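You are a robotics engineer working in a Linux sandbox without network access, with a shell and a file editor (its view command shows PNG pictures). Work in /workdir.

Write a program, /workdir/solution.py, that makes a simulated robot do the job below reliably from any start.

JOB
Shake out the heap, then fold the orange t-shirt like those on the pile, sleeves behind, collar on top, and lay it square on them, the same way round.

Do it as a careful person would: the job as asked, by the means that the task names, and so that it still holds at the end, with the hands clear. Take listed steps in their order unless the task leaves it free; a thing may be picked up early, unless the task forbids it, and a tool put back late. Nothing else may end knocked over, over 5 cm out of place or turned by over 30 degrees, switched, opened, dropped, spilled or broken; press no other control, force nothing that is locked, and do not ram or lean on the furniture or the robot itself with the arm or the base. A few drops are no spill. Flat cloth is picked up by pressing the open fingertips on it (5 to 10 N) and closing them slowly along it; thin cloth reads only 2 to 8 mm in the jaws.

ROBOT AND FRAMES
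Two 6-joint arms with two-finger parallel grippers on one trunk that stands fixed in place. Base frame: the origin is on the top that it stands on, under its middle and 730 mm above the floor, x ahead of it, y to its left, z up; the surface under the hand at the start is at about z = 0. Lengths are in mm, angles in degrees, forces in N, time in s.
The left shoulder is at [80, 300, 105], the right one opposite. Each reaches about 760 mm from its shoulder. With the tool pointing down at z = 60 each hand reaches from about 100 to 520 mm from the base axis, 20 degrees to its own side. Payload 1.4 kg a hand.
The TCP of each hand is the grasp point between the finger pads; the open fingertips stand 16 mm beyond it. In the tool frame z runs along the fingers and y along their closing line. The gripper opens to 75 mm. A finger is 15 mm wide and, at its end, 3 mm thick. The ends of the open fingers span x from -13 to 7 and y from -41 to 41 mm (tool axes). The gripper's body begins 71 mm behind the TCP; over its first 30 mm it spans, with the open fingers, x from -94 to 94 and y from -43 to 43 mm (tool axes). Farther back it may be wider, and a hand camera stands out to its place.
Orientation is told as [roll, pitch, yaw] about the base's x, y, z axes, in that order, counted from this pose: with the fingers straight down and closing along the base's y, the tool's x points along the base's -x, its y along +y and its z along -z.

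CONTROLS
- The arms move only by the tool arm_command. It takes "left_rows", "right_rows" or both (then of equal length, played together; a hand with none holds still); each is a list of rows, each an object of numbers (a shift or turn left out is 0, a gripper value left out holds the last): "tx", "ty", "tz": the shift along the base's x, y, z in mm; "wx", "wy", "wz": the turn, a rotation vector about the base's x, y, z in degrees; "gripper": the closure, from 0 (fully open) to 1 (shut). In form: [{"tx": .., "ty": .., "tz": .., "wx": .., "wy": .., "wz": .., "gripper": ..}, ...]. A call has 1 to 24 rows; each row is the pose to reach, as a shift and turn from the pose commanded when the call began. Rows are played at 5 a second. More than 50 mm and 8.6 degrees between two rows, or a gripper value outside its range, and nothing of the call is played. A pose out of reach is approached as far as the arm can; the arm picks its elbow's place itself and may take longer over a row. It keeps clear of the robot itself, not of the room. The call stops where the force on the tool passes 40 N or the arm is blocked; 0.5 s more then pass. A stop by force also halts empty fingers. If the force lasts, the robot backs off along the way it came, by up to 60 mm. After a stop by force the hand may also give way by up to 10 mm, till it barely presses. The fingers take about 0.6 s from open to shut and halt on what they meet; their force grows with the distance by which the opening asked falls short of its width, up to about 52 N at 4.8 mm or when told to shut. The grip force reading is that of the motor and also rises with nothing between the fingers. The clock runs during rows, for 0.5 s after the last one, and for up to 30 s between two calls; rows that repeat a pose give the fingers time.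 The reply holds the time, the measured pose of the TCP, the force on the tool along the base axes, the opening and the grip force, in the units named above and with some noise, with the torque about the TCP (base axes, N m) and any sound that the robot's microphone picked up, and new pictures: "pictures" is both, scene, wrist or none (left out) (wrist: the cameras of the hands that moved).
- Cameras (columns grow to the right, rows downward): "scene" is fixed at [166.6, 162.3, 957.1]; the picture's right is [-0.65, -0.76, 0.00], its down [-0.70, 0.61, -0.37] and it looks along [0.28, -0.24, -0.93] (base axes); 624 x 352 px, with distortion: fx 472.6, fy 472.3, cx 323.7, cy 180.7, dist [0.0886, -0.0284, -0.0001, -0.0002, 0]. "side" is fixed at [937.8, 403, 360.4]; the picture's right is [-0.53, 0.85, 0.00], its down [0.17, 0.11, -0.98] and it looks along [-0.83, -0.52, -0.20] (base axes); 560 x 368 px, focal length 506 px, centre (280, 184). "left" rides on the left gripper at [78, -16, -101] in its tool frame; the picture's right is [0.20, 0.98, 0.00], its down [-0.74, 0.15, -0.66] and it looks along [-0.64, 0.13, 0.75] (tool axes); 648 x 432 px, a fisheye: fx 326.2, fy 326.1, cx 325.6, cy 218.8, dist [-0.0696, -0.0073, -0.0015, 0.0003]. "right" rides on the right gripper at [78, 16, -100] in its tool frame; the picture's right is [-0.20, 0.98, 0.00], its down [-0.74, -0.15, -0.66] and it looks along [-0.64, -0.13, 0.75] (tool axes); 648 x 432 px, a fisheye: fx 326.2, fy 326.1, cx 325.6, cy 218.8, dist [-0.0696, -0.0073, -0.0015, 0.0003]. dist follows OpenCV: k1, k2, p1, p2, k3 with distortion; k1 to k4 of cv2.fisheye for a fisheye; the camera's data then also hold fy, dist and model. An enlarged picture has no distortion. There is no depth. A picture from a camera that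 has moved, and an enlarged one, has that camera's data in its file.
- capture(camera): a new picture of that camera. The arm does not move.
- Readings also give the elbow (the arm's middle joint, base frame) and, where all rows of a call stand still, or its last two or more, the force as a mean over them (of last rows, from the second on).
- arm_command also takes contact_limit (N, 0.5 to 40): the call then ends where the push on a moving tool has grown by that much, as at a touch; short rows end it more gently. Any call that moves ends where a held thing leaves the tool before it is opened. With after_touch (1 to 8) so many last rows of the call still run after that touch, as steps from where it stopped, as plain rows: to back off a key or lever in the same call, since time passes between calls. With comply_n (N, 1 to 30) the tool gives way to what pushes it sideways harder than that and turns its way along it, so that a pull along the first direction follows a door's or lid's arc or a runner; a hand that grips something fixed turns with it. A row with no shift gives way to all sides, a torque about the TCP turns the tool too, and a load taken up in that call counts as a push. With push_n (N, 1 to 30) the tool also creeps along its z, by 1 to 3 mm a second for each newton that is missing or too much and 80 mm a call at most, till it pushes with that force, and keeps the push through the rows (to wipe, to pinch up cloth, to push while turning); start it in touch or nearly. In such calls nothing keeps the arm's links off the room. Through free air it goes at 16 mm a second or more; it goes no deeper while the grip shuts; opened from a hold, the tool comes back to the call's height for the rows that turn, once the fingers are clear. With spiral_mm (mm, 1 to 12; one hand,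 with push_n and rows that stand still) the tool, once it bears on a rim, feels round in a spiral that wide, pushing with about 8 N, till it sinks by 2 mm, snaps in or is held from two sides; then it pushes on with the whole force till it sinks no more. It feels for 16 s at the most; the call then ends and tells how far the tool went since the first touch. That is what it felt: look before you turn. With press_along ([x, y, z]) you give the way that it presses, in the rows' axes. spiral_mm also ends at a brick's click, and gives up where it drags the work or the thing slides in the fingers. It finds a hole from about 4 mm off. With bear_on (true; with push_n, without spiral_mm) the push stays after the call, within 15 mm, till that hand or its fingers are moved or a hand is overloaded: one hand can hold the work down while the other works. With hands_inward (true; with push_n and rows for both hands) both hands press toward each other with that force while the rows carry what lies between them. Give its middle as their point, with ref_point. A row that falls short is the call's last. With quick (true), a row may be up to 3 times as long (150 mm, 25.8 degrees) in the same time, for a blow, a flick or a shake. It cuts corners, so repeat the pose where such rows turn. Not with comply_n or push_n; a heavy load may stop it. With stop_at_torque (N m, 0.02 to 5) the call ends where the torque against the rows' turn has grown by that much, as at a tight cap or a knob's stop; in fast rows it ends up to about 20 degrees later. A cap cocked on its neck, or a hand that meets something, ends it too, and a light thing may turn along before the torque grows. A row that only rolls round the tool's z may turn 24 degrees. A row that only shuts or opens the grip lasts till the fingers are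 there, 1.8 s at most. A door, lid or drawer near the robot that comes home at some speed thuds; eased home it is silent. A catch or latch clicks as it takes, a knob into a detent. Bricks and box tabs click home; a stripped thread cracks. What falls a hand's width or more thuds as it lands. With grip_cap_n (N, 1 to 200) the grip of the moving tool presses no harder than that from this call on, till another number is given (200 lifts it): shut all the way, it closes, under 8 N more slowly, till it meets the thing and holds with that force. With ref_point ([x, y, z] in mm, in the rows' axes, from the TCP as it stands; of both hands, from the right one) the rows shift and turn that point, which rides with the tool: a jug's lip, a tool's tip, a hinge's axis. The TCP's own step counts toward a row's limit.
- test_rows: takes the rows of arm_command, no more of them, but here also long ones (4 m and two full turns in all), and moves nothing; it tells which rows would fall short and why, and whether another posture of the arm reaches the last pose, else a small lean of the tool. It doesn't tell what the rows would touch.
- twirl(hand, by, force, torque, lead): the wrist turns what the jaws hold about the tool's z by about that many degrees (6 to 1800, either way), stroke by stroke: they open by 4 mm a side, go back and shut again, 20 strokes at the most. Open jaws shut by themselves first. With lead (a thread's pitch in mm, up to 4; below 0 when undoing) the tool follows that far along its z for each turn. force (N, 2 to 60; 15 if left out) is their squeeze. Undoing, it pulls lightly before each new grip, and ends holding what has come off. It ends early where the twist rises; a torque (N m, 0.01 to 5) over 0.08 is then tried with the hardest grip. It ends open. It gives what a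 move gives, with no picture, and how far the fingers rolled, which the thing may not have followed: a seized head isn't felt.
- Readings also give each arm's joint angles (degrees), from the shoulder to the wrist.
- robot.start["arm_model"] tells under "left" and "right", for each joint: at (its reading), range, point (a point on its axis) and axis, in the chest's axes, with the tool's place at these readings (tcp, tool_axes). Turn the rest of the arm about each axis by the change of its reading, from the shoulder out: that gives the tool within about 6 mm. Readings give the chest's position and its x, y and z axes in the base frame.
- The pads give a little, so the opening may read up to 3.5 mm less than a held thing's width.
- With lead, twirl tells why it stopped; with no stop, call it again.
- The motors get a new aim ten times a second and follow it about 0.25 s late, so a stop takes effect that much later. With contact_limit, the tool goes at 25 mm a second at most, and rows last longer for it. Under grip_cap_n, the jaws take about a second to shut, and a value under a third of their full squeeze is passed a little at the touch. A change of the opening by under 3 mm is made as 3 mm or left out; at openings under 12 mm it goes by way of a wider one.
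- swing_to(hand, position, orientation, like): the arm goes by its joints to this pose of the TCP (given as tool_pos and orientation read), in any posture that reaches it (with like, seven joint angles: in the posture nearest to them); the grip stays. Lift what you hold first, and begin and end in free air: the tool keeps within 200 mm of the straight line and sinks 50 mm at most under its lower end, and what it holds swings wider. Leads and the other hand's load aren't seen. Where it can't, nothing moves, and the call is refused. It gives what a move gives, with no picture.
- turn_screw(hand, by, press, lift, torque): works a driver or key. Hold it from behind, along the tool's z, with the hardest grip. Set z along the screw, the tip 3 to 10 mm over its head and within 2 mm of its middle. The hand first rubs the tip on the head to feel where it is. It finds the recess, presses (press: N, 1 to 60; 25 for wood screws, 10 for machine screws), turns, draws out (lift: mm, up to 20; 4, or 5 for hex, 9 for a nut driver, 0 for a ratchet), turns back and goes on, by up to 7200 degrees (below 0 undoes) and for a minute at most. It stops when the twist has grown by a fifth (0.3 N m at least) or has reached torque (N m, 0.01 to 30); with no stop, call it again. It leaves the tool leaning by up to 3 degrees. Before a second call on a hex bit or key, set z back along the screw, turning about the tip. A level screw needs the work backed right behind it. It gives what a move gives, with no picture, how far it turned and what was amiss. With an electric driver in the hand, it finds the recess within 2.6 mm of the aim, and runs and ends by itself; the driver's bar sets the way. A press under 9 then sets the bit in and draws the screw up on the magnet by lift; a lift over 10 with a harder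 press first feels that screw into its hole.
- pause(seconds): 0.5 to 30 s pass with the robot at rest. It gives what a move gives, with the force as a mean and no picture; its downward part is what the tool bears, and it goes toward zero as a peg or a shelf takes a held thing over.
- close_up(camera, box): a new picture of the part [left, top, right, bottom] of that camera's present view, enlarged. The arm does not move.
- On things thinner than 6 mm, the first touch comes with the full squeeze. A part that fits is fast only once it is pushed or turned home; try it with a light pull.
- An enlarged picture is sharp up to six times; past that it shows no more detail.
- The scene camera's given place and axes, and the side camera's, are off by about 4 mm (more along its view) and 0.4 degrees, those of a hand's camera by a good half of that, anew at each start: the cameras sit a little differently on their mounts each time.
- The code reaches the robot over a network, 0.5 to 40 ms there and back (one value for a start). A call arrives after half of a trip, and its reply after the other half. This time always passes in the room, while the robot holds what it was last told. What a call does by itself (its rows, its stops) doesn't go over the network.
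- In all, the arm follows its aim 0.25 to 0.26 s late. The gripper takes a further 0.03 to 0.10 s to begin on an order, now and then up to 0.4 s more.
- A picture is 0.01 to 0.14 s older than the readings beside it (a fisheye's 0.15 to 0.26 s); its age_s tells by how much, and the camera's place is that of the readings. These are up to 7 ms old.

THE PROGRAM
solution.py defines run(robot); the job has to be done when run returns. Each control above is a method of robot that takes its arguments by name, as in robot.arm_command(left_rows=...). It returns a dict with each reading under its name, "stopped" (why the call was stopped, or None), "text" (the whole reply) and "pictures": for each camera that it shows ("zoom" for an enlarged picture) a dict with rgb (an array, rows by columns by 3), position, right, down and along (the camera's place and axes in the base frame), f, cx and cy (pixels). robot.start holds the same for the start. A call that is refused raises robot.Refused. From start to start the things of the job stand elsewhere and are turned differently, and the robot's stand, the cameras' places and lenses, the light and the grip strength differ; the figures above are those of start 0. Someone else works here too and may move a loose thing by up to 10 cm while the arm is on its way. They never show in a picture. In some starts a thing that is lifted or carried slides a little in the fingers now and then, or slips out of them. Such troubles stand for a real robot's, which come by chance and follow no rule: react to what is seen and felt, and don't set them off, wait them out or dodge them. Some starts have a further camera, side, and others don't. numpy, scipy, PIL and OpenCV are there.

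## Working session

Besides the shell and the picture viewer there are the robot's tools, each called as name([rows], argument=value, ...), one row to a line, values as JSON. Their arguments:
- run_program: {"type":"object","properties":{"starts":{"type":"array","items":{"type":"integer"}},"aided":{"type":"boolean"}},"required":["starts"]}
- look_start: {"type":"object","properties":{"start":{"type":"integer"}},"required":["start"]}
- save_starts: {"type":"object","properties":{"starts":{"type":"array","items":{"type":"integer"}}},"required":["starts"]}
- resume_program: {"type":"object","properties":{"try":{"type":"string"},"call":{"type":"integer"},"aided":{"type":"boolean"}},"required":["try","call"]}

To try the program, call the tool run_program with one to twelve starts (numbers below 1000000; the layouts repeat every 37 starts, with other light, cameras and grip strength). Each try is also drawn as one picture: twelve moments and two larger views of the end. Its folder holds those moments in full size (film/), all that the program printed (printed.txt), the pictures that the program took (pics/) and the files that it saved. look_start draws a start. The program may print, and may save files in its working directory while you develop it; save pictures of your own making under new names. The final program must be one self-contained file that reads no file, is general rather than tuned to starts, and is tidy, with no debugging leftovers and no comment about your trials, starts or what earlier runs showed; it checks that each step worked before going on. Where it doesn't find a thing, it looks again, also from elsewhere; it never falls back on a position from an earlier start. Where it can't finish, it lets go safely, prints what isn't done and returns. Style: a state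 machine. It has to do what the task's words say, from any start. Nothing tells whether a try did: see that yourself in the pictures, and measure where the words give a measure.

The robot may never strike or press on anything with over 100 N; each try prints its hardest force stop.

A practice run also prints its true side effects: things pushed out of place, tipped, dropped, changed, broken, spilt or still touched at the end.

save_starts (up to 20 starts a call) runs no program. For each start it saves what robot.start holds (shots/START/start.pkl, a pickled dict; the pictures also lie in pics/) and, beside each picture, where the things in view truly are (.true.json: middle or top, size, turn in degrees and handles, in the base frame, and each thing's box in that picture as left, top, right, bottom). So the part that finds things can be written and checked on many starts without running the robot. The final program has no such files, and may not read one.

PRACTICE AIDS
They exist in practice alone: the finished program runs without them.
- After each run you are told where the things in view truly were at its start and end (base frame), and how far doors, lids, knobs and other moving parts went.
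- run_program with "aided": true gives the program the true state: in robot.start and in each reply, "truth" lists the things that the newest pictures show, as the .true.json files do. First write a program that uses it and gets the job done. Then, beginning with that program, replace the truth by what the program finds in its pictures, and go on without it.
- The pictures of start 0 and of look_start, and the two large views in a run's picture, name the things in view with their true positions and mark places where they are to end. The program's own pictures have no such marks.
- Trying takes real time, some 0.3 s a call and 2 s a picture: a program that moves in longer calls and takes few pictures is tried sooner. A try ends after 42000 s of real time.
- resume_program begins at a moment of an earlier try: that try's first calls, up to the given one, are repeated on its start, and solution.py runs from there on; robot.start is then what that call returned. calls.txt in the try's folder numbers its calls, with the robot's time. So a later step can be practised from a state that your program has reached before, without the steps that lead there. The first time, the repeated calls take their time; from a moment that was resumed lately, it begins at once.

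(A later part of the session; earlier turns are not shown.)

run_program(starts=[0,1,2,3,4,6,8,12,20,25,31,33], aided=true)

```text
start 0: the program ran to its end; ended at 428 s after 199 calls; force stops 0; side effects: none; picture: runs/010_start0/film.png
truly, at the start (base frame, mm): orange t-shirt middle [396.0, -240.0, 32.0], its own corners (two of the hem, then the upper outer ends) [[386.0, -284.0, 2.0], [380.0, -221.0, 1.0], [374.0, -143.0, 1.0], [458.0, -262.0, 1.0]], the middle of its top edge [379.0, -210.0, 51.0], 20% lying open; folded blue t-shirt middle [431.0, 169.0, 39.0], turned 108.0 degrees; folded white t-shirt middle [429.0, 171.0, 18.0], turned 105.0 degrees; linen board middle [431.0, 175.0, 4.0], turned 107.0 degrees; small wash basket middle [172.0, -657.0, 33.0], turned 94.0 degrees
truly, at the end (base frame, mm): orange t-shirt middle [356.0, -206.0, 8.0], its own corners (two of the hem, then the upper outer ends) [[246.0, -407.0, 8.0], [148.0, -164.0, 22.0], [325.0, -55.0, 1.0], [503.0, -347.0, 1.0]], the middle of its top edge [538.0, -108.0, 2.0], 78% lying open

start 1: the program ran to its end; ended at 403 s after 196 calls; force stops 0; side effects: none; picture: runs/010_start1/film.png
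truly, at the start (base frame, mm): orange t-shirt middle [347.0, -263.0, 32.0], its own corners (two of the hem, then the upper outer ends) [[359.0, -220.0, 2.0], [363.0, -282.0, 1.0], [366.0, -361.0, 1.0], [286.0, -239.0, 1.0]], the middle of its top edge [363.0, -294.0, 51.0], 19% lying open; folded blue t-shirt middle [438.0, 166.0, 39.0], turned 98.0 degrees; folded white t-shirt middle [436.0, 170.0, 18.0], turned 96.0 degrees; linen board middle [438.0, 171.0, 4.0], turned 97.0 degrees
truly, at the end (base frame, mm): orange t-shirt middle [319.0, -229.0, 10.0], its own corners (two of the hem, then the upper outer ends) [[493.0, -53.0, 20.0], [530.0, -229.0, 2.0], [294.0, -254.0, 14.0], [211.0, -266.0, 14.0]], the middle of its top edge [153.0, -295.0, 2.0], 52% lying open

start 2: the program ran to its end; ended at 403 s after 203 calls; force stops 0; side effects: none; picture: runs/010_start2/film.png
truly, at the start (base frame, mm): orange t-shirt middle [344.0, -222.0, 32.0], its own corners (two of the hem, then the upper outer ends) [[360.0, -180.0, 2.0], [357.0, -243.0, 1.0], [352.0, -321.0, 1.0], [285.0, -192.0, 1.0]], the middle of its top edge [356.0, -255.0, 51.0], 19% lying open; folded blue t-shirt middle [410.0, 173.0, 39.0], turned 110.0 degrees; folded white t-shirt middle [408.0, 182.0, 18.0], turned 107.0 degrees; linen board middle [409.0, 178.0, 4.0], turned 109.0 degrees; small wash basket middle [99.0, -576.0, 33.0], turned 94.0 degrees
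truly, at the end (base frame, mm): orange t-shirt middle [293.0, -177.0, 7.0], its own corners (two of the hem, then the upper outer ends) [[457.0, 44.0, 12.0], [510.0, -257.0, 2.0], [231.0, -382.0, 21.0], [129.0, -3.0, 10.0]], the middle of its top edge [141.0, -251.0, 2.0], 82% lying open

start 3: the program ran to its end; ended at 426 s after 200 calls; force stops 0; side effects: none; picture: runs/010_start3/film.png
truly, at the start (base frame, mm): orange t-shirt middle [431.0, -262.0, 32.0], its own corners (two of the hem, then the upper outer ends) [[418.0, -305.0, 2.0], [417.0, -242.0, 1.0], [417.0, -164.0, 1.0], [492.0, -288.0, 1.0]], the middle of its top edge [417.0, -230.0, 51.0], 20% lying open; folded blue t-shirt middle [471.0, 174.0, 39.0], turned 65.0 degrees; folded white t-shirt middle [477.0, 176.0, 18.0], turned 62.0 degrees; linen board middle [474.0, 178.0, 4.0], turned 64.0 degrees; small wash basket middle [138.0, -620.0, 33.0], turned 79.0 degrees
truly, at the end (base frame, mm): orange t-shirt middle [311.0, -211.0, 6.0], its own corners (two of the hem, then the upper outer ends) [[453.0, 4.0, 2.0], [546.0, -236.0, 2.0], [347.0, -417.0, 13.0], [221.0, -104.0, 22.0]], the middle of its top edge [148.0, -300.0, 2.0], 85% lying open; folded blue t-shirt middle [474.0, 179.0, 39.0], turned 65.0 degrees; folded white t-shirt middle [480.0, 180.0, 18.0], turned 63.0 degrees; linen board middle [477.0, 183.0, 4.0], turned 64.0 degrees

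start 4: the program ran to its end; ended at 436 s after 197 calls; force stops 0; side effects: feria tee is still touched; picture: runs/010_start4/film.png
truly, at the start (base frame, mm): orange t-shirt middle [255.0, 156.0, 32.0], its own corners (two of the hem, then the upper outer ends) [[212.0, 168.0, 2.0], [274.0, 172.0, 1.0], [353.0, 175.0, 1.0], [231.0, 95.0, 1.0]], the middle of its top edge [286.0, 172.0, 51.0], 19% lying open; small wash basket middle [625.0, -77.0, 33.0], turned 165.0 degrees
truly, at the end (base frame, mm): orange t-shirt middle [195.0, -94.0, 8.0], its own corners (two of the hem, then the upper outer ends) [[94.0, 161.0, 17.0], [26.0, -113.0, 16.0], [345.0, -237.0, 1.0], [57.0, -140.0, 11.0]], the middle of its top edge [287.0, -226.0, 22.0], 53% lying open; small wash basket middle [626.0, -78.0, 33.0], turned 165.0 degrees

start 6: the program ran to its end; ended at 361 s after 188 calls; force stops 1, the hardest at 40 N; side effects: none; picture: runs/010_start6/film.png
truly, at the start (base frame, mm): orange t-shirt middle [189.0, -123.0, 31.0], its own corners (two of the hem, then the upper outer ends) [[122.0, -125.0, 2.0], [177.0, -120.0, 2.0], [223.0, -217.0, 1.0], [133.0, -47.0, 1.0]], the middle of its top edge [292.0, -132.0, 2.0], 21% lying open; small wash basket middle [439.0, 245.0, 33.0], turned -86.0 degrees; folded blue t-shirt middle [125.0, -533.0, 39.0], turned -98.0 degrees; folded white t-shirt middle [122.0, -546.0, 18.0], turned -101.0 degrees; linen board middle [123.0, -537.0, 4.0], turned -99.0 degrees
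truly, at the end (base frame, mm): orange t-shirt middle [321.0, -166.0, 7.0], its own corners (two of the hem, then the upper outer ends) [[248.0, -384.0, 25.0], [131.0, -141.0, 20.0], [340.0, -49.0, 1.0], [497.0, -293.0, 6.0]], the middle of its top edge [472.0, -53.0, 2.0], 77% lying open

start 8: the program ran to its end; ended at 274 s after 152 calls; force stops 0; side effects: none; picture: runs/010_start8/film.png
truly, at the start (base frame, mm): orange t-shirt middle [335.0, -212.0, 32.0], its own corners (two of the hem, then the upper outer ends) [[351.0, -170.0, 2.0], [348.0, -233.0, 1.0], [343.0, -311.0, 1.0], [276.0, -182.0, 1.0]], the middle of its top edge [347.0, -244.0, 51.0], 19% lying open; folded blue t-shirt middle [421.0, 155.0, 39.0], turned 98.0 degrees; folded white t-shirt middle [419.0, 157.0, 18.0], turned 95.0 degrees; linen board middle [422.0, 160.0, 4.0], turned 96.0 degrees
truly, at the end (base frame, mm): orange t-shirt middle [355.0, -223.0, 8.0], its own corners (two of the hem, then the upper outer ends) [[187.0, -414.0, 23.0], [143.0, -224.0, 19.0], [365.0, -105.0, 1.0], [430.0, -354.0, 1.0]], the middle of its top edge [552.0, -171.0, 2.0], 78% lying open; small wash basket middle [54.0, -571.0, 33.0], turned 67.0 degrees

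start 12: the program ran to its end; ended at 401 s after 195 calls; force stops 0; side effects: none; picture: runs/010_start12/film.png
truly, at the start (base frame, mm): orange t-shirt middle [347.0, -195.0, 32.0], its own corners (two of the hem, then the upper outer ends) [[361.0, -153.0, 2.0], [362.0, -215.0, 1.0], [362.0, -294.0, 1.0], [287.0, -169.0, 1.0]], the middle of its top edge [362.0, -227.0, 51.0], 19% lying open; folded blue t-shirt middle [388.0, 208.0, 39.0], turned 118.0 degrees; folded white t-shirt middle [386.0, 219.0, 18.0], turned 115.0 degrees; linen board middle [387.0, 213.0, 4.0], turned 117.0 degrees; soap mould base middle [305.0, 274.0, -153.0], turned 89.0 degrees; cross divider middle [424.0, -62.0, -159.0], turned 89.0 degrees; small wash basket middle [109.0, -578.0, 33.0], turned 99.0 degrees; mould divider board middle [300.0, -10.0, -189.0], turned 89.0 degrees
truly, at the end (base frame, mm): orange t-shirt middle [311.0, -162.0, 6.0], its own corners (two of the hem, then the upper outer ends) [[368.0, 90.0, 31.0], [146.0, -28.0, 12.0], [293.0, -263.0, 15.0], [551.0, -184.0, 6.0]], the middle of its top edge [345.0, -337.0, 2.0], 83% lying open; folded blue t-shirt middle [388.0, 208.0, 39.0], turned 118.0 degrees; folded white t-shirt middle [386.0, 219.0, 18.0], turned 115.0 degrees

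start 20: the program ran to its end; ended at 453 s after 212 calls; force stops 0; side effects: none; picture: runs/010_start20/film.png
truly, at the start (base frame, mm): orange t-shirt middle [339.0, -226.0, 32.0], its own corners (two of the hem, then the upper outer ends) [[322.0, -268.0, 2.0], [325.0, -205.0, 1.0], [331.0, -127.0, 1.0], [397.0, -257.0, 1.0]], the middle of its top edge [327.0, -193.0, 51.0], 20% lying open; folded blue t-shirt middle [402.0, 173.0, 39.0], turned 96.0 degrees; folded white t-shirt middle [400.0, 176.0, 18.0], turned 93.0 degrees; linen board middle [403.0, 178.0, 4.0], turned 95.0 degrees; small wash basket middle [88.0, -587.0, 33.0], turned 84.0 degrees
truly, at the end (base frame, mm): orange t-shirt middle [325.0, -130.0, 9.0], its own corners (two of the hem, then the upper outer ends) [[167.0, -285.0, 6.0], [166.0, -169.0, 12.0], [369.0, 11.0, 1.0], [369.0, -142.0, 26.0]], the middle of its top edge [511.0, -55.0, 2.0], 56% lying open; small wash basket middle [87.0, -587.0, 33.0], turned 84.0 degrees

start 25: the program ran to its end; ended at 445 s after 215 calls; force stops 0; side effects: none; picture: runs/010_start25/film.png
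truly, at the start (base frame, mm): orange t-shirt middle [205.0, 390.0, 32.0], its own corners (two of the hem, then the upper outer ends) [[163.0, 374.0, 2.0], [211.0, 414.0, 1.0], [272.0, 464.0, 1.0], [223.0, 327.0, 1.0]], the middle of its top edge [220.0, 422.0, 51.0], 19% lying open; small wash basket middle [635.0, 477.0, 33.0], turned -143.0 degrees
truly, at the end (base frame, mm): orange t-shirt middle [320.0, 197.0, 8.0], its own corners (two of the hem, then the upper outer ends) [[522.0, 144.0, 15.0], [483.0, 67.0, 13.0], [267.0, 216.0, 19.0], [258.0, 242.0, 12.0]], the middle of its top edge [162.0, 271.0, 2.0], 59% lying open; folded blue t-shirt middle [-148.0, 180.0, 39.0], turned -123.0 degrees; folded white t-shirt middle [-151.0, 176.0, 18.0], turned -126.0 degrees; linen board middle [-152.0, 177.0, 4.0], turned -125.0 degrees

start 31: the program ran to its end; ended at 260 s after 150 calls; force stops 0; side effects: none; picture: runs/010_start31/film.png
truly, at the start (base frame, mm): orange t-shirt middle [390.0, -182.0, 32.0], its own corners (two of the hem, then the upper outer ends) [[380.0, -226.0, 2.0], [375.0, -163.0, 1.0], [370.0, -85.0, 1.0], [453.0, -205.0, 1.0]], the middle of its top edge [374.0, -152.0, 51.0], 20% lying open; folded blue t-shirt middle [430.0, 248.0, 39.0], turned 91.0 degrees; folded white t-shirt middle [431.0, 258.0, 18.0], turned 88.0 degrees; linen board middle [431.0, 253.0, 4.0], turned 89.0 degrees; small wash basket middle [139.0, -550.0, 33.0], turned 103.0 degrees
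truly, at the end (base frame, mm): orange t-shirt middle [275.0, -69.0, 9.0], its own corners (two of the hem, then the upper outer ends) [[49.0, -158.0, 2.0], [132.0, 2.0, 8.0], [361.0, -102.0, 18.0], [283.0, -132.0, 29.0]], the middle of its top edge [465.0, -111.0, 2.0], 55% lying open; folded blue t-shirt middle [430.0, 248.0, 39.0], turned 91.0 degrees; folded white t-shirt middle [431.0, 258.0, 18.0], turned 88.0 degrees; linen board middle [431.0, 253.0, 4.0], turned 89.0 degrees

start 33: the program ran to its end; ended at 273 s after 140 calls; force stops 0; side effects: none; picture: runs/010_start33/film.png
truly, at the start (base frame, mm): orange t-shirt middle [443.0, -292.0, 32.0], its own corners (two of the hem, then the upper outer ends) [[457.0, -249.0, 2.0], [457.0, -312.0, 1.0], [454.0, -390.0, 1.0], [383.0, -264.0, 1.0]], the middle of its top edge [456.0, -324.0, 51.0], 19% lying open; folded blue t-shirt middle [515.0, 145.0, 39.0], turned 77.0 degrees; folded white t-shirt middle [519.0, 157.0, 18.0], turned 75.0 degrees; linen board middle [517.0, 150.0, 4.0], turned 76.0 degrees
truly, at the end (base frame, mm): orange t-shirt middle [312.0, -221.0, 5.0], its own corners (two of the hem, then the upper outer ends) [[452.0, -21.0, 2.0], [554.0, -243.0, 2.0], [330.0, -449.0, 1.0], [239.0, -150.0, 16.0]], the middle of its top edge [148.0, -308.0, 10.0], 86% lying open; small wash basket middle [183.0, -701.0, 33.0], turned 88.0 degrees
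```

```bash
cd /workdir; ls; ls dev dev/src; wc -l dev/src/*.py dev/*.py; ls runs | tail -15; ls runs/010_start0
```

```text
dev
pics
runs
shots
solution.py
start0
dev:
ba.py
ba16.pkl
ba2.py
ba28.pkl
ba31.pkl
ba8.pkl
cal12.pkl
cal20.pkl
cal25.pkl
cal3.pkl
cal31.pkl
cal33.pkl
cal4.pkl
cal6.pkl
cam.py
col.py
e2.py
e3.py
e4.py
e5.py
e6.py
fake.py
hook.py
hv.py
kin0.py
ld.py
lib0.py
look.py
look2.py
m.png
m0.png
m1.png
m12.png
m24.png
m36.png
mk.py
mont.py
mont2.py
pool.pkl
pool.py
src
surv.py
survey.txt
t.py
t1.py
t2.py
tcal.py
tfake.py

dev/src:
a_kin.py
b_cam.py
c_rig.py
d_look.py
e_hold.py
f_spread.py
g_shirt.py
  174 dev/src/a_kin.py
  148 dev/src/b_cam.py
  116 dev/src/c_rig.py
  137 dev/src/d_look.py
  154 dev/src/e_hold.py
  123 dev/src/f_spread.py
   38 dev/src/g_shirt.py
   60 dev/ba.py
   24 dev/ba2.py
   30 dev/cam.py
   26 dev/col.py
   33 dev/e2.py
   83 dev/e3.py
   40 dev/e4.py
    9 dev/e5.py
   80 dev/e6.py
   35 dev/fake.py
   35 dev/hook.py
   16 dev/hv.py
   11 dev/kin0.py
   18 dev/ld.py
  113 dev/lib0.py
   18 dev/look.py
   23 dev/look2.py
   19 dev/mk.py
   16 dev/mont.py
   18 dev/mont2.py
   15 dev/pool.py
   38 dev/surv.py
   14 dev/t.py
   13 dev/t1.py
   28 dev/t2.py
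   12 dev/tcal.py
    9 dev/tfake.py
 1726 total
009_start33
009_start4
009_start6
010_start0
010_start1
010_start12
010_start2
010_start20
010_start25
010_start3
010_start31
010_start33
010_start4
010_start6
010_start8
calls.txt
film
film.png
log.txt
look00.pkl
look01.pkl
look02.pkl
look03.pkl
look04.pkl
look05.pkl
look06.pkl
look07.pkl
look08.pkl
look09.pkl
pics
printed.txt
solution.py
survey.pkl
v00.jpg
v01.jpg
v02.jpg
v03.jpg
v04.jpg
v05.jpg
v06.jpg
v07.jpg
v08.jpg
v09.jpg
```

```bash
cd /workdir; cat dev/e6.py; cat dev/hook.py; cat dev/ld.py; cat dev/mk.py
```

```text
HEAPISH = np.array([[0, 150, 1], [0, -150, 1], [120, 170, 1], [120, -170, 1], [250, 130, 1], [250, -130, 1], [340, 60, .5], [340, -60, .5], [150, 0, 2]], float)
def shape_of(sleeve):
    return np.array([[u, v, 1.5] for u in (0, 100, 200, 300, 385) for v in (-150, 0, 150)] + [[sleeve + d, v, 0.25] for d in (-30, 30) for v in (-225, 225)], float)
def setup(robot):
    rig = Rig(robot); eyes = Eyes(rig); views = []
    for h in HANDS:
        views += eyes.survey(h); log('CAL', h, calibrate(rig, h, views), rig.arms[h].errors)
    eyes.learn_colours(views); table = Table(); m = table.update(eyes, views)
    pickle.dump(dict(start=dict(robot.start), views=pack(views), truth=dict(robot.truth), errors=errors_of(rig), colour=eyes.table_colour, table={k: v for k, v in table.__dict__.items() if k != 'grid'}), open('survey.pkl', 'wb'))
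    return rig, eyes, table, table.grid.outline((m.share(is_orange) > 0.6) & (table.inland > 0))
def printed(s):
    t = s.mosaic.tint; inner = depth_in(s.mask, 2) > 8
    return int(((t[..., 1] > np.median(t[..., 1][inner]) + 0.4) & inner).sum()) * 4
def arc(a, b, h, z1=12.0):
    s = np.linspace(0, np.pi, 8)
    return at_height(a + np.outer((1 - np.cos(s)) / 2 * 0.6 + 0.4 * s / np.pi, b - a), h * np.sin(s) + z1 * s / np.pi)
def run(robot):
    robot = Spy(robot); var = int(robot.start['pictures']['scene']['position'][2] * 10)
    try: main(robot, var)
    except Exception: log(traceback.format_exc())
def main(robot, var):
    rig, eyes, table, around = setup(robot); hands = Hands(rig, table); last = None; held = None; flat = False
    log('VARIANT', var % 3, var // 3 % 2)
    for it in range(9):
        s = look_at_shirt(eyes, around); T = robot.truth['orange t-shirt']; C = np.array(T['own_corners'])[:, :2]; neck = np.array(T['neck'][:2])
        front = printed(s) > 300; hem = C[:2].mean(0); ax = unit(neck - hem); cand = []; depth = depth_in(s.mask, 2)
        if T['lies_open'] > 0.8 and not front and held in ('hem', 'sh') and norm(neck - hem) > 350 and norm(C[0] - C[1]) > 270: flat = True; break
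        if (s.grid.sample(depth, C[:2]) < 14).all() and norm(C[0] - C[1]) > 180:
            cand.append((3, 'hem', [s.within(s.nearest(c)) for c in C[:2]], 270., shape_of(300)))
        if T['lies_open'] > 0.66 and norm(neck - hem) > 330:
            P = [neck - 32 * ax + k * 125 * left_of(ax) for k in (1, -1)]; P = [s.within(s.nearest(p + 25 * ax), 40) for p in P]
            cand.append((2.9, 'sh', P, norm(P[0] - P[1]) + 10, shape_of(80)))
        hull = cv2.approxPolyDP(cv2.convexHull(s.outline.astype('f4')), 22, True)[:, 0].astype(float)
        if last is None:
            for a, b in itertools.combinations(hull, 2): cand.append((norm(a - b) / 500, 'tips', [s.within(a), s.within(b)], None, HEAPISH))
        else:
            lane, ends, fresh = last; lobe = s.within(s.outline[(s.outline @ heading(lane.bearing)).argmax()])
            for i, e in enumerate(ends): cand.append((1 + (i == fresh), 'lobe', [lobe, s.within(s.outline[(s.outline @ unit(e - s.points.mean(0)) - 0.5 * norm(s.outline - e)).argmax()])], None, HEAPISH))
        opts = []
        for sc, kind, P, span, shape in cand:
            for o in (1, -1):
                Q = P[::o]; facing = angle(Q[0] - Q[1]) - 90; flips = (s.points.mean(0) - Q[0]) @ heading(facing) < 0
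                if abs(wrap(facing)) < 125 and norm(Q[0] - Q[1]) > 110 and all(110 < norm(q - NOMINAL[h].foot[:2]) < 660 for h, q in zip(HANDS, Q)):
                    opts.append((sc + (0.5 * (flips == front) + 0.2 * flips if span else 0) - abs(wrap(facing)) / 1000, kind, Q, span, shape, o))
        done = False; t0 = time.process_time()
        try:
            for sc, kind, Q, span, shape, o in sorted(opts, key=lambda x: -x[0])[:6]:
                r = plan_spread(hands, np.array(Q), span or max(380., norm(Q[0] - Q[1])), shape)
                log('PLAN', kind, R0(Q), r and (r[1], [(o.grasp, round(o.cost, 1)) for o in r[0].values()]), 'cpu %.1f' % (time.process_time() - t0))
                if r:
                    save_sight(robot, eyes, s, kind + ' front' * front, Q); done = True; lane = r[1]; held = None; last = None
                    around = [lane.place(h, 460, u, 0) for h in HANDS for u in (0, 390)]
                    spread(hands, *r, span); held = kind
                    last = (lane, [rig.place(h)[:2] for h in HANDS], (0 if o == 1 else 1) if kind == 'lobe' else -1); break
            if not done:
                lane = next(find_lanes(table, 380., HEAPISH)); last = held = None
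                for tip in sorted(hull, key=lambda p: -norm(p - s.points.mean(0))):
                    p = s.within(tip); h = min(HANDS, key=lambda h: abs(norm(p - NOMINAL[h].foot[:2]) - 300)); plan = plan_fetch(hands, h, p, lane)
                    if plan: break
                save_sight(robot, eyes, s, 'fetch', [p]); around = [lane.place(h, 460, u, 0) for h in HANDS for u in (50, 290)]; hands.make(plan, 70.)
        except Setback as e:
            log('SETBACK', e); hands.set_down(); around = np.vstack([np.array(around)[:, :2], s.outline])
    if not flat: return save_sight(robot, eyes, look_at_shirt(eyes, around), 'gave up')
    sl = 25.0 * (var // 3 % 2)
    for side in (1, -1):
        for what in (('hem', 'sleeve'), ('sleeve', 'hem'), ('mid', 'sleeve'))[var % 3] + ('any',):
            out = side * left_of(ax); u = (s.outline - hem) @ ax; v = (s.outline - hem) @ out
            sel = dict(hem=abs(u - 25) < 4, sleeve=u > 220, mid=abs(u - 150) < 4, any=(u > 20) & (u < 370))[what]
            i = np.flatnonzero(sel)[v[sel].argmax()]
            if v[i] < 104: continue
            a = s.outline[i] - 14 * out; r = v[i] - 14 - 90; b = a - (2 * r - 6) * out
            st = Stroke(arc(a, b, 0.75 * r + 5), angle(-out), 40., slant=np.linspace(sl, -sl, 8), opening=40., wipe=at_height(-25 * out, 0.))
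            plans = [p for p in (hands.plan({h: st}) for h in HANDS) if p] or [p for p in (hands.plan({h: replace(st, slant=0., leeway=90.)}) for h in HANDS) if p]
            save_sight(robot, eyes, s, 'tuck %s sl%d' % (what, sl), [a, b], [[hem + 90 * out, hem + 90 * out + 400 * ax]])
            if not plans: log('NO PLAN'); continue
            plan = min(plans, key=lambda p: sum(o.cost for o in p.values())); log('TUCK', what, [(h, o.grasp) for h, o in plan.items()])
            try: hands.make(plan, GENTLE)
            except Setback as e: log('SETBACK', e); hands.set_down()
            s = look_at_shirt(eyes, s.outline)
    save_sight(robot, eyes, s, 'end')

# ======== DEV HOOKS
import builtins, pickle, time, traceback, os
LOG = open('log.txt', 'w')
np.set_printoptions(precision=1, suppress=True, linewidth=220, legacy='1.25')
def log(*a): builtins.print(*a, file=LOG, flush=True)
def R0(x): return np.round(np.asarray(x, float)).astype(int).tolist()
class Spy:
    def __init__(s, robot):
        s.r = robot; s.start = robot.start; s.Refused = robot.Refused; s.n = 0; s.t = robot.start['time_s']; s.t0 = time.time(); s.truth = {}; s.note(robot.start)
    def note(s, r):
        for t in r.get('truth', []) or []: s.truth[t['name']] = t
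    def __getattr__(s, name):
        def call(**kw):
            r = getattr(s.r, name)(**kw); s.n += 1; s.note(r)
            if name == 'arm_command':
                odd = [l for l in r['text'].split('\n') if not l.startswith(('left_', 'right_', 'chest', 'time_s')) and 'joints allow' not in l]
                log('  #%d t=%.1f (+%.1f, %d rows, real %.0f)' % (s.n, r['time_s'], r['time_s'] - s.t, len(kw.get('left_rows') or kw.get('right_rows')), time.time() - s.t0),
                    *['%s %s F%s w%.1f' % (h[0], R0(r[h + '_tool_pos']), R0(r[h + '_contact_force']), r[h + '_width']) for h in HANDS], ('STOPPED %s' % r['stopped']) if r['stopped'] else '', ('ODD %s' % odd) if odd else '')
            s.t = r.get('time_s', s.t)
            return r
        return call
def pack(views): return [(v.hand, cv2.imencode('.jpg', v.rgb[..., ::-1], [1, 97, cv2.IMWRITE_JPEG_SAMPLING_FACTOR, cv2.IMWRITE_JPEG_SAMPLING_FACTOR_444])[1], v.joints) for v in views]
def top(im): return np.ascontiguousarray(np.swapaxes(im, 0, 1)[::-1, ::-1, ::-1]).clip(0, 255).astype('u1')
def errors_of(rig): return {h: a.errors for h, a in rig.arms.items()}
NLOOK = [0]
def save_sight(robot, eyes, sight, tag='', marks=(), lines=()):
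    n = NLOOK[0]; NLOOK[0] += 1; t = robot.truth.get('orange t-shirt')
    log('LOOK', n, tag, 'call', robot.n, 'area %.0f' % sight.area, t and {k: R0(t[k]) if k != 'lies_open' else t[k] for k in ('own_corners', 'neck', 'top_z', 'lies_open') if k in t})
    pickle.dump(dict(views=pack(sight.views), outline=sight.outline, truth=dict(robot.truth), errors=errors_of(eyes.rig), colour=eyes.table_colour, tag=tag, call=robot.n), open('look%02d.pkl' % n, 'wb'))
    im = (np.exp(sight.mosaic.tint) * [140, 168, 146] * sight.mosaic.seen[..., None]).clip(0, 255).astype('u1')
    for l in lines: cv2.polylines(im, [(sight.grid.cells(l) * 8).astype('i4')], False, (255, 255, 255), 1, 16, 3)
    for i, m in enumerate(marks): cv2.circle(im, tuple(sight.grid.cells(m).astype(int).tolist()), 4, ((0, 0, 255), (0, 255, 0), (0, 0, 0))[min(i, 2)], -1)
    c = sight.grid.cells((sight.outline.min(0) + sight.outline.max(0)) / 2); im = top(cv2.getRectSubPix(im, (300, 300), tuple(np.round(c) + .5)))
    cv2.putText(im, tag, (3, 294), 0, 0.42, (0, 0, 0), 1, 16); cv2.imwrite('v%02d.jpg' % n, im, [1, 93])
import glob,pickle,sys,time,json
sys.path.insert(0,'/workdir/dev')
exec(compile(''.join(open(f).read() for f in sorted(glob.glob('/workdir/dev/src/*.py'))),'src','exec'))
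from fake import Fake
from mk import mont
np.set_printoptions(precision=1,suppress=True,linewidth=200)
def R0(x): return np.round(np.asarray(x, float)).astype(int).tolist()
def unpack(vs): return [View(h,cv2.imdecode(b,1)[...,::-1].copy(),j) for h,b,j in vs]
def rig_of(start):
    f=Fake(globals()); f.start=start; return Rig(f)
def top(im): return np.ascontiguousarray(np.swapaxes(im,0,1)[::-1,::-1,::-1]).clip(0,255).astype('u1')
def rect(t): return np.array(t['centre'][:2])+np.array([[1,1],[1,-1],[-1,-1],[-1,1]])*t['size'][:2]/2@turn(2,t['yaw'])[:2,:2].T
def truth0(s):
    T={}
    for f in glob.glob(f'/workdir/shots/{s%37}/pics/*.true.json'):
        for t in json.load(open(f))['things']: T[t['name']]=t
    return T
def show(tint): return top(np.exp(tint)*[140,168,146])
import sys,glob,cv2,numpy as np
def mont(files,cols,w,out='dev/m.png',label=True):
    ims=[]
    for f in files:
        im=cv2.imread(f) if isinstance(f,str) else f
        im=cv2.resize(im,(w,int(im.shape[0]*w/im.shape[1])),interpolation=cv2.INTER_AREA)
        if isinstance(f,str) and label:
            t=f.replace('runs/','').replace('pics/','').replace('.png','').replace('.jpg','').replace('start','s')
            cv2.putText(im,t,(3,12),0,0.42,(0,0,0),3);cv2.putText(im,t,(3,12),0,0.42,(0,255,255),1)
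        ims.append(im)
    rows=[]
    for i in range(0,len(ims),cols):
        g=ims[i:i+cols];h=max(x.shape[0] for x in g)
        g=[np.pad(x,((0,h-x.shape[0]),(0,0),(0,0))) for x in g]
        while len(g)<cols:g.append(np.zeros_like(g[0]))
        rows.append(np.hstack(g))
    cv2.imwrite(out,np.vstack(rows))
if __name__=='__main__':
    mont(sys.argv[3:],int(sys.argv[1]),int(sys.argv[2]))
```

```bash
cd /workdir; cat dev/src/a_kin.py dev/src/b_cam.py
```

```text
"""Shake out a heaped t-shirt, fold it like those on the pile and lay it on them."""
import itertools
from dataclasses import dataclass, replace

import cv2
import numpy as np
from scipy import ndimage
from scipy.spatial.transform import Rotation

# Lengths are in mm and angles in degrees throughout.

# ---------------------------------------------------------------- geometry

UP = np.array([0.0, 0.0, 1.0])


def norm(v):
    return np.linalg.norm(v, axis=-1)


def unit(v):
    return v / (norm(v)[..., None] + 1e-9)


def heading(deg):
    return np.stack([np.cos(np.radians(deg)), np.sin(np.radians(deg))], -1)


def angle(v):
    return np.degrees(np.arctan2(v[..., 1], v[..., 0]))


def wrap(deg, period=360.0):
    return (deg + period / 2) % period - period / 2


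def left_of(v):
    return np.stack([-v[..., 1], v[..., 0]], -1)


def at_height(xy, z):
    xy = np.asarray(xy, float)[..., :2]
    return np.concatenate([xy, np.broadcast_to(np.asarray(z, float)[..., None], xy[..., :1].shape)], -1)


def turn(axis, deg):
    """Rotation matrices about the x (0), y (1) or z (2) axis."""
    a = np.radians(deg)
    i, j = (axis + 1) % 3, (axis + 2) % 3
    m = np.zeros(np.shape(a) + (3, 3))
    m[..., axis, axis] = 1.0
    m[..., i, i] = m[..., j, j] = np.cos(a)
    m[..., j, i], m[..., i, j] = np.sin(a), -np.sin(a)
    return m


# ---------------------------------------------------------------- arm model

HANDS = ("left", "right")
OTHER = {"left": "right", "right": "left"}
FINGERS_DOWN = np.diag([-1.0, 1.0, -1.0])
UPPER_ARM, FOREARM, WRIST, ELBOW_SET = 264.0, 252.3, 74.0, 13.77
TOOL = np.array([44.0, 0.0, 166.3])
JOINT_LOW = np.array([-144.0, -60.0, 30.0, -84.0, 12.0, -114.0])
JOINT_HIGH = np.array([168.0, 108.0, 160.0, 85.0, 168.0, 114.0])
MID_RANGE = np.array([0.0, 25.0, 75.0, 80.0, 90.0, 0.0])
# The arm as balls: foot, shoulder, upper arm, elbow, forearm, wrist, gripper, camera, fingers.
BALL_RADII = np.array([52, 50, 42, 42, 42, 52, 48, 42, 42, 48, 42, 42, 42, 44, 44, 18, 22, 32, 16], float)
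TOOL_BALLS = np.array([[-44, 0, -125], [-50, 25, -88], [-50, -25, -88], [35, 0, -112], [80, 0, -104],
                       [-15, 0, -42], [0, 0, 0]], float)
MAST_BALLS = at_height(np.full((14, 2), [-12.0, 0.0]), np.arange(20.0, 580.0, 40.0))
MAST_RADII = np.where(MAST_BALLS[:, 2] < 130, 52.0, 32.0)


class Arm:
    """Kinematics of one arm. Joint values are always motor readings; poses are where the tool really is."""

    def __init__(self, hand, errors=None):
        self.side = 1.0 if hand == "left" else -1.0
        self.foot = self.base = np.array([60.0, 300.0 * self.side, 105.0])
        self.offsets, self.sags = np.zeros(6), False
        if errors is not None:
            # The joints' offsets turn the tool everywhere, but hardly shift it in the middle of its range.
            self.errors, middle = errors, self.pose(MID_RANGE)[0]
            self.offsets, shift, self.camera_shift, self.camera_turn = np.split(errors, [6, 9, 12])
            self.base, self.sags = self.foot + shift + middle - self.pose(MID_RANGE)[0], True

    def deviation(self, q):
        """What the joints stand off their readings: fixed offsets and the sag under the links' weight."""
        d = np.zeros(q.shape) + self.offsets
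        if self.sags:
            levers = np.sin(np.radians(np.cumsum(q[..., 1:4], -1) - [0.0, ELBOW_SET, 0.0]))
            d[..., 1:4] += levers @ np.array([[0.65, 0.0, 0.0], [0.39, 0.35, 0.0], [0.12, 0.11, 0.3]])
        return d

    def chain(self, q):
        q = np.asarray(q, float)
        j1, j2, j3, j4, j5, j6 = np.moveaxis(q + self.deviation(q), -1, 0)
        yaw = turn(2, -self.side * j1)
        upper, fore, hand = (yaw @ turn(1, a) for a in (j2, j2 + j3 - ELBOW_SET, j2 + j3 + j4))
        shoulder = self.base + 20.0 * yaw[..., 0]
        elbow = shoulder + UPPER_ARM * upper[..., 2]
        wrist = elbow + FOREARM * fore[..., 2]
        cross = wrist + WRIST * hand[..., 2]
        axes = hand @ turn(0, -self.side * (j5 - 90.0)) @ turn(2, -self.side * j6)
        return shoulder, elbow, wrist, cross, fore, hand, axes

    def pose(self, q):
        _, _, _, cross, _, _, axes = self.chain(q)
        return cross + axes @ TOOL, axes

    def balls(self, q):
        shoulder, elbow, wrist, cross, fore, hand, axes = self.chain(q)
        knob = elbow - 58.0 * fore[..., 0]
        links = [np.broadcast_to(self.foot - 55.0 * UP, shoulder.shape)]
        links += [shoulder + (elbow - shoulder) * s for s in (0, 0.25, 0.5, 0.75, 1)]
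        links += [knob + (wrist - knob) * s for s in (0, 1 / 3, 2 / 3, 1)] + [cross, cross - 55.0 * hand[..., 0]]
        return np.stack(links + [cross + axes @ (TOOL + ball) for ball in TOOL_BALLS], -2)

    def joints(self, p, axes):
        """Readings that put the tool at this pose; NaN where it is out of reach."""
        d = p - axes @ TOOL - self.base
        out = at_height(heading(angle(d)), 0.0)
        x, z = axes[..., 0], axes[..., 2]
        pitch = np.arctan2((z * out).sum(-1), z[..., 2]) % (2 * np.pi)
        r = norm(d[..., :2]) - 20.0 - WRIST * np.sin(pitch)
        h = d[..., 2] - WRIST * np.cos(pitch)
        bend = np.arccos(np.clip((r * r + h * h - UPPER_ARM ** 2 - FOREARM ** 2) / (2 * UPPER_ARM * FOREARM), -1, 1))
        j2 = np.arctan2(r, h) - np.arctan2(FOREARM * np.sin(bend), UPPER_ARM + FOREARM * np.cos(bend))
        j3 = bend + np.radians(ELBOW_SET)
        j5 = np.pi / 2 + self.side * np.arcsin(np.clip(np.cross(out, z)[..., 2], -1, 1))
        unrolled = out * np.cos(pitch)[..., None] - UP * np.sin(pitch)[..., None]
        j6 = -self.side * np.arctan2((np.cross(unrolled, x) * z).sum(-1), (unrolled * x).sum(-1))
        real = np.degrees(np.stack([-self.side * np.radians(angle(d)), j2, j3, pitch - j2 - j3, j5, j6], -1))
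        q = real - self.deviation(real - self.offsets)
        return np.where(((q > JOINT_LOW) & (q < JOINT_HIGH)).all(-1, keepdims=True), q, np.nan)

    def bearing(self, p):
        return angle(np.asarray(p)[..., :2] - self.base[:2])

    def posture(self, p, roll, lean, tilt=0.0):
        """Joints for the tool at p, turned from the arm's bearing by roll, leant about the line in which the
        fingers close, and then tilted away from the shoulder."""
        axes = turn(2, self.bearing(p)) @ turn(1, -tilt) @ turn(2, roll) @ turn(1, -lean) @ FINGERS_DOWN
        return self.joints(p, axes)

    def own_gap(self, balls):
        """Least distance of the hand from its own foot plate and upper arm, and of the arm from the robot's mast."""
        own = ball_gap(balls[..., 10:, :], BALL_RADII[10:], balls[..., :5, :], BALL_RADII[:5])
        mast = norm(balls[..., :2] - [-10.0, 0.0]) - BALL_RADII - np.where(balls[..., 2] < 160, 50.0, 28.0)
        plate = norm(np.maximum(np.abs(balls[..., -1, :] - self.foot * [1, 1, 0]) - [36.0, 100.0, 30.0], 0.0))
        return np.minimum.reduce([own, mast.min(-1), plate])


def ball_gap(a, a_radii, b, b_radii):
    return (norm(a[..., :, None, :] - b[..., None, :, :]) - a_radii[:, None] - b_radii).min((-1, -2))


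def arms_gap(a, b):
    return ball_gap(a, BALL_RADII, b, BALL_RADII)


NOMINAL = {hand: Arm(hand) for hand in HANDS}


def read_pose(reply, hand):
    axes = Rotation.from_euler("xyz", reply[hand + "_orientation"], degrees=True).as_matrix() @ FINGERS_DOWN
    return np.array(reply[hand + "_tool_pos"], float), axes


def read_joints(reply, hand):
    return np.delete(np.array(reply[hand + "_joint angles"], float), 2)


# ---------------------------------------------------------------- hand cameras

class Camera:
    """The fisheye on one hand: its lens, its seat on the tool and the part of the picture that the hand leaves free."""

    def __init__(self, reply, hand):
        picture = reply["pictures"][hand]
        p, axes = read_pose(reply, hand)
        self.seat = axes.T @ (np.asarray(picture["position"]) - p)
        self.axes = Rotation.from_matrix(axes.T @ np.stack([picture[k] for k in ("right", "down", "along")], 1))
        self.focal = np.array([picture["f"], picture["fy"]])
        self.centre = np.array([picture["cx"], picture["cy"]]) - 0.5
        self.lens = np.r_[np.asarray(picture["dist"])[::-1], 1.0]

    def place(self, arm, q):
        p, axes = arm.pose(q)
        seated = Rotation.from_rotvec(arm.camera_turn, degrees=True) * self.axes
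        return p + axes @ (self.seat + arm.camera_shift), axes @ seated.as_matrix()

    def pixels(self, local):
        across = np.hypot(local[..., 0], local[..., 1]) + 1e-6
        theta = np.minimum(np.arctan2(across, local[..., 2]), 1.4)
        scale = theta * np.polyval(self.lens.astype(local.dtype), theta * theta) / across
        return local[..., :2] * scale[..., None] * self.focal.astype(local.dtype) + self.centre.astype(local.dtype)

    def rays(self, pixels):
        flat = (pixels - self.centre) / self.focal
        theta = bent = norm(flat)
        for _ in range(8):
            theta = bent / np.polyval(self.lens, theta * theta)
        return at_height(unit(flat) * np.sin(theta)[..., None], np.cos(theta))

    def margin(self, pixels):
        """How many pixels inside the picture and clear of the shut fingers these lie."""
        u, v = np.abs(pixels[..., 0] - self.centre[0]), pixels[..., 1]
        return np.minimum.reduce([v - 2, 318 - np.hypot(u, v - self.centre[1]), 0.62 * (150 + 1.25 * u - v), 320 - v])


@dataclass
class View:
    """One picture of a hand camera and the joints of both arms when it was taken."""
    hand: str
    rgb: np.ndarray
    joints: dict


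def hidden(origin, points, balls, radii):
    """Whether one of the balls is in the way from origin (..., 3) to each of the points (n, 3)."""
    sights, centres = unit(points - origin[..., None, :]), balls - origin[..., None, :]
    grazing = np.sqrt(np.maximum(norm(centres) ** 2 - radii ** 2, 0.0))
    return (sights @ np.swapaxes(centres, -1, -2) > grazing[..., None, :]).any(-1)


def sighting(rig, hand, joints, points):
    """For a hand's camera: its place, the pixels of these points, and how many pixels clear each one is."""
    camera, arm = rig.cameras[hand], rig.arms[hand]
    origin, axes = camera.place(arm, joints[hand])
    pixels = camera.pixels(((points - origin[..., None, :]) @ axes).astype(np.float32))
    others = np.vstack([rig.arms[OTHER[hand]].balls(joints[OTHER[hand]]), MAST_BALLS])
    blocked = hidden(origin, points, arm.balls(joints[hand])[..., :10, :], BALL_RADII[:10] + 4)
    blocked |= hidden(origin, points, others, np.r_[BALL_RADII + 4, MAST_RADII])
    return origin, pixels, np.where(blocked, -1.0, camera.margin(pixels))


class Grid:
    """A patch of a level plane as a picture whose columns run along x and whose rows run along y."""

    def __init__(self, points, border, step):
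        points = np.reshape(points, (-1, 2))
        self.low, self.step = points.min(0) - border, step
        ticks = [np.arange(low, high + step / 2, step) for low, high in zip(self.low, points.max(0) + border)]
        self.points = np.stack(np.meshgrid(*ticks), -1)
        self.shape = self.points.shape[:2]

    def cells(self, xy):
        return (np.asarray(xy)[..., :2] - self.low) / self.step

    def sample(self, image, xy):
        cells = np.clip(np.rint(np.nan_to_num(self.cells(xy))), 0, np.array(self.shape[::-1]) - 1).astype(int)
        return image[cells[..., 1], cells[..., 0]]

    def fill(self, polygon):
        corners = np.rint(8 * self.cells(polygon)).astype(np.int32)
        return cv2.fillPoly(np.zeros(self.shape, np.uint8), [corners], 1, shift=3) > 0

    def outline(self, mask):
        """The border of the largest blob, or None."""
        borders = cv2.findContours(mask.astype(np.uint8), cv2.RETR_EXTERNAL, cv2.CHAIN_APPROX_NONE)[0]
        return max(borders, key=cv2.contourArea)[:, 0] * self.step + self.low if borders else None

    def picture(self, rig, view, z):
        """A view laid on this patch at height z, and its pixels to the mm (zero where it shows nothing)."""
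        points = at_height(self.points.reshape(-1, 2), z)
        origin, pixels, margin = sighting(rig, view.hand, view.joints, points)
        detail = rig.cameras[view.hand].focal[0] * (origin[2] - z) / norm(points - origin) ** 2
        rgb = cv2.remap(view.rgb, pixels.reshape(*self.shape, 2), None, cv2.INTER_LINEAR)
        return rgb.astype(np.float32), np.where(margin > 0, detail, 0.0).reshape(self.shape)


# ---------------------------------------------------------------- self-calibration

# Expected size of: six joint offsets, the shift of the arm's foot, the camera's shift and its turn.
ERROR_SIZES = np.array([0.5, 0.4, 0.5, 2.5, 2.0, 3.0, 1.2, 1.2, 1.2, 1.6, 1.6, 1.6, 0.25, 0.25, 0.25])
# The marks are the ends of the dark plates on which the arms stand, each with the way it points along y.
MARKS = [(np.array([60.0, foot + 75.0 * way]), way) for foot in (300.0, -300.0) for way in (1, -1)]
PLATE_Z = 2.0


def find_marks(rig, view, reach):
    """The marks that show within reach of where they are expected, each with the pixel that shows it."""
    for mark, way in MARKS:
        grid, core = Grid(mark, 48.0 + reach, 1.0), Grid(mark, np.array([48.0, 40.0]), 1.0)
        if sighting(rig, view.hand, view.joints, at_height([mark], PLATE_Z))[2][0] < 5:
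            continue
        across, along = np.moveaxis(core.points - mark, -1, 0)
        pattern = cv2.GaussianBlur(((np.abs(across) > 36) | (way * along > 25)).astype(np.float32), (0, 0), 1.5)
        rgb, detail = grid.picture(rig, view, PLATE_Z)
        used = (way * along > -15).astype(np.float32)
        scores = np.nan_to_num(cv2.matchTemplate(rgb[..., 1], pattern, cv2.TM_CCOEFF_NORMED, mask=used), posinf=0.0)
        _, score, _, corner = cv2.minMaxLoc(scores)
        seen = grid.low + corner + mark - core.low
        if score > 0.8 and grid.sample(detail, seen) > 0.15:
            yield at_height(mark, PLATE_Z), sighting(rig, view.hand, view.joints, at_height([seen], PLATE_Z))[1][0]


def calibrate(rig, hand, views):
    """Fit an arm's errors to where its camera sees the marks; gives the number of sightings that agree."""
    camera, x, agreeing = rig.cameras[hand], np.zeros(len(ERROR_SIZES)), 0
    for reach, tolerances in ((60.0, (30, 15, 8, 5, 3, 3)), (20.0, (3, 2, 2)), (12.0, (2, 2))):
        found = [(v.joints[hand], *pair) for v in views if v.hand == hand for pair in find_marks(rig, v, reach)]
        if not found:
            return 0
        joints, marks, pixels = map(np.array, zip(*found))

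        def misses(scaled):
            origins, axes = camera.place(Arm(hand, scaled * ERROR_SIZES), joints)
            return (camera.pixels(np.einsum("ni,nij->nj", marks - origins, axes)) - pixels).ravel()

        for tolerance in tolerances:
            miss = misses(x)
            slopes = np.stack([(misses(x + 1e-3 * step) - miss) / 1e-3 for step in np.eye(len(x))], 1)
            weighted = slopes.T * np.repeat(1.5 / (1.0 + (norm(miss.reshape(-1, 2)) / tolerance) ** 2), 2)
            x -= np.linalg.solve(weighted @ slopes + np.eye(len(x)), weighted @ miss + x)
        rig.arms[hand] = Arm(hand, x * ERROR_SIZES)
        agreeing = int((norm(misses(x).reshape(-1, 2)) < 2.5).sum())
    return agreeing
```

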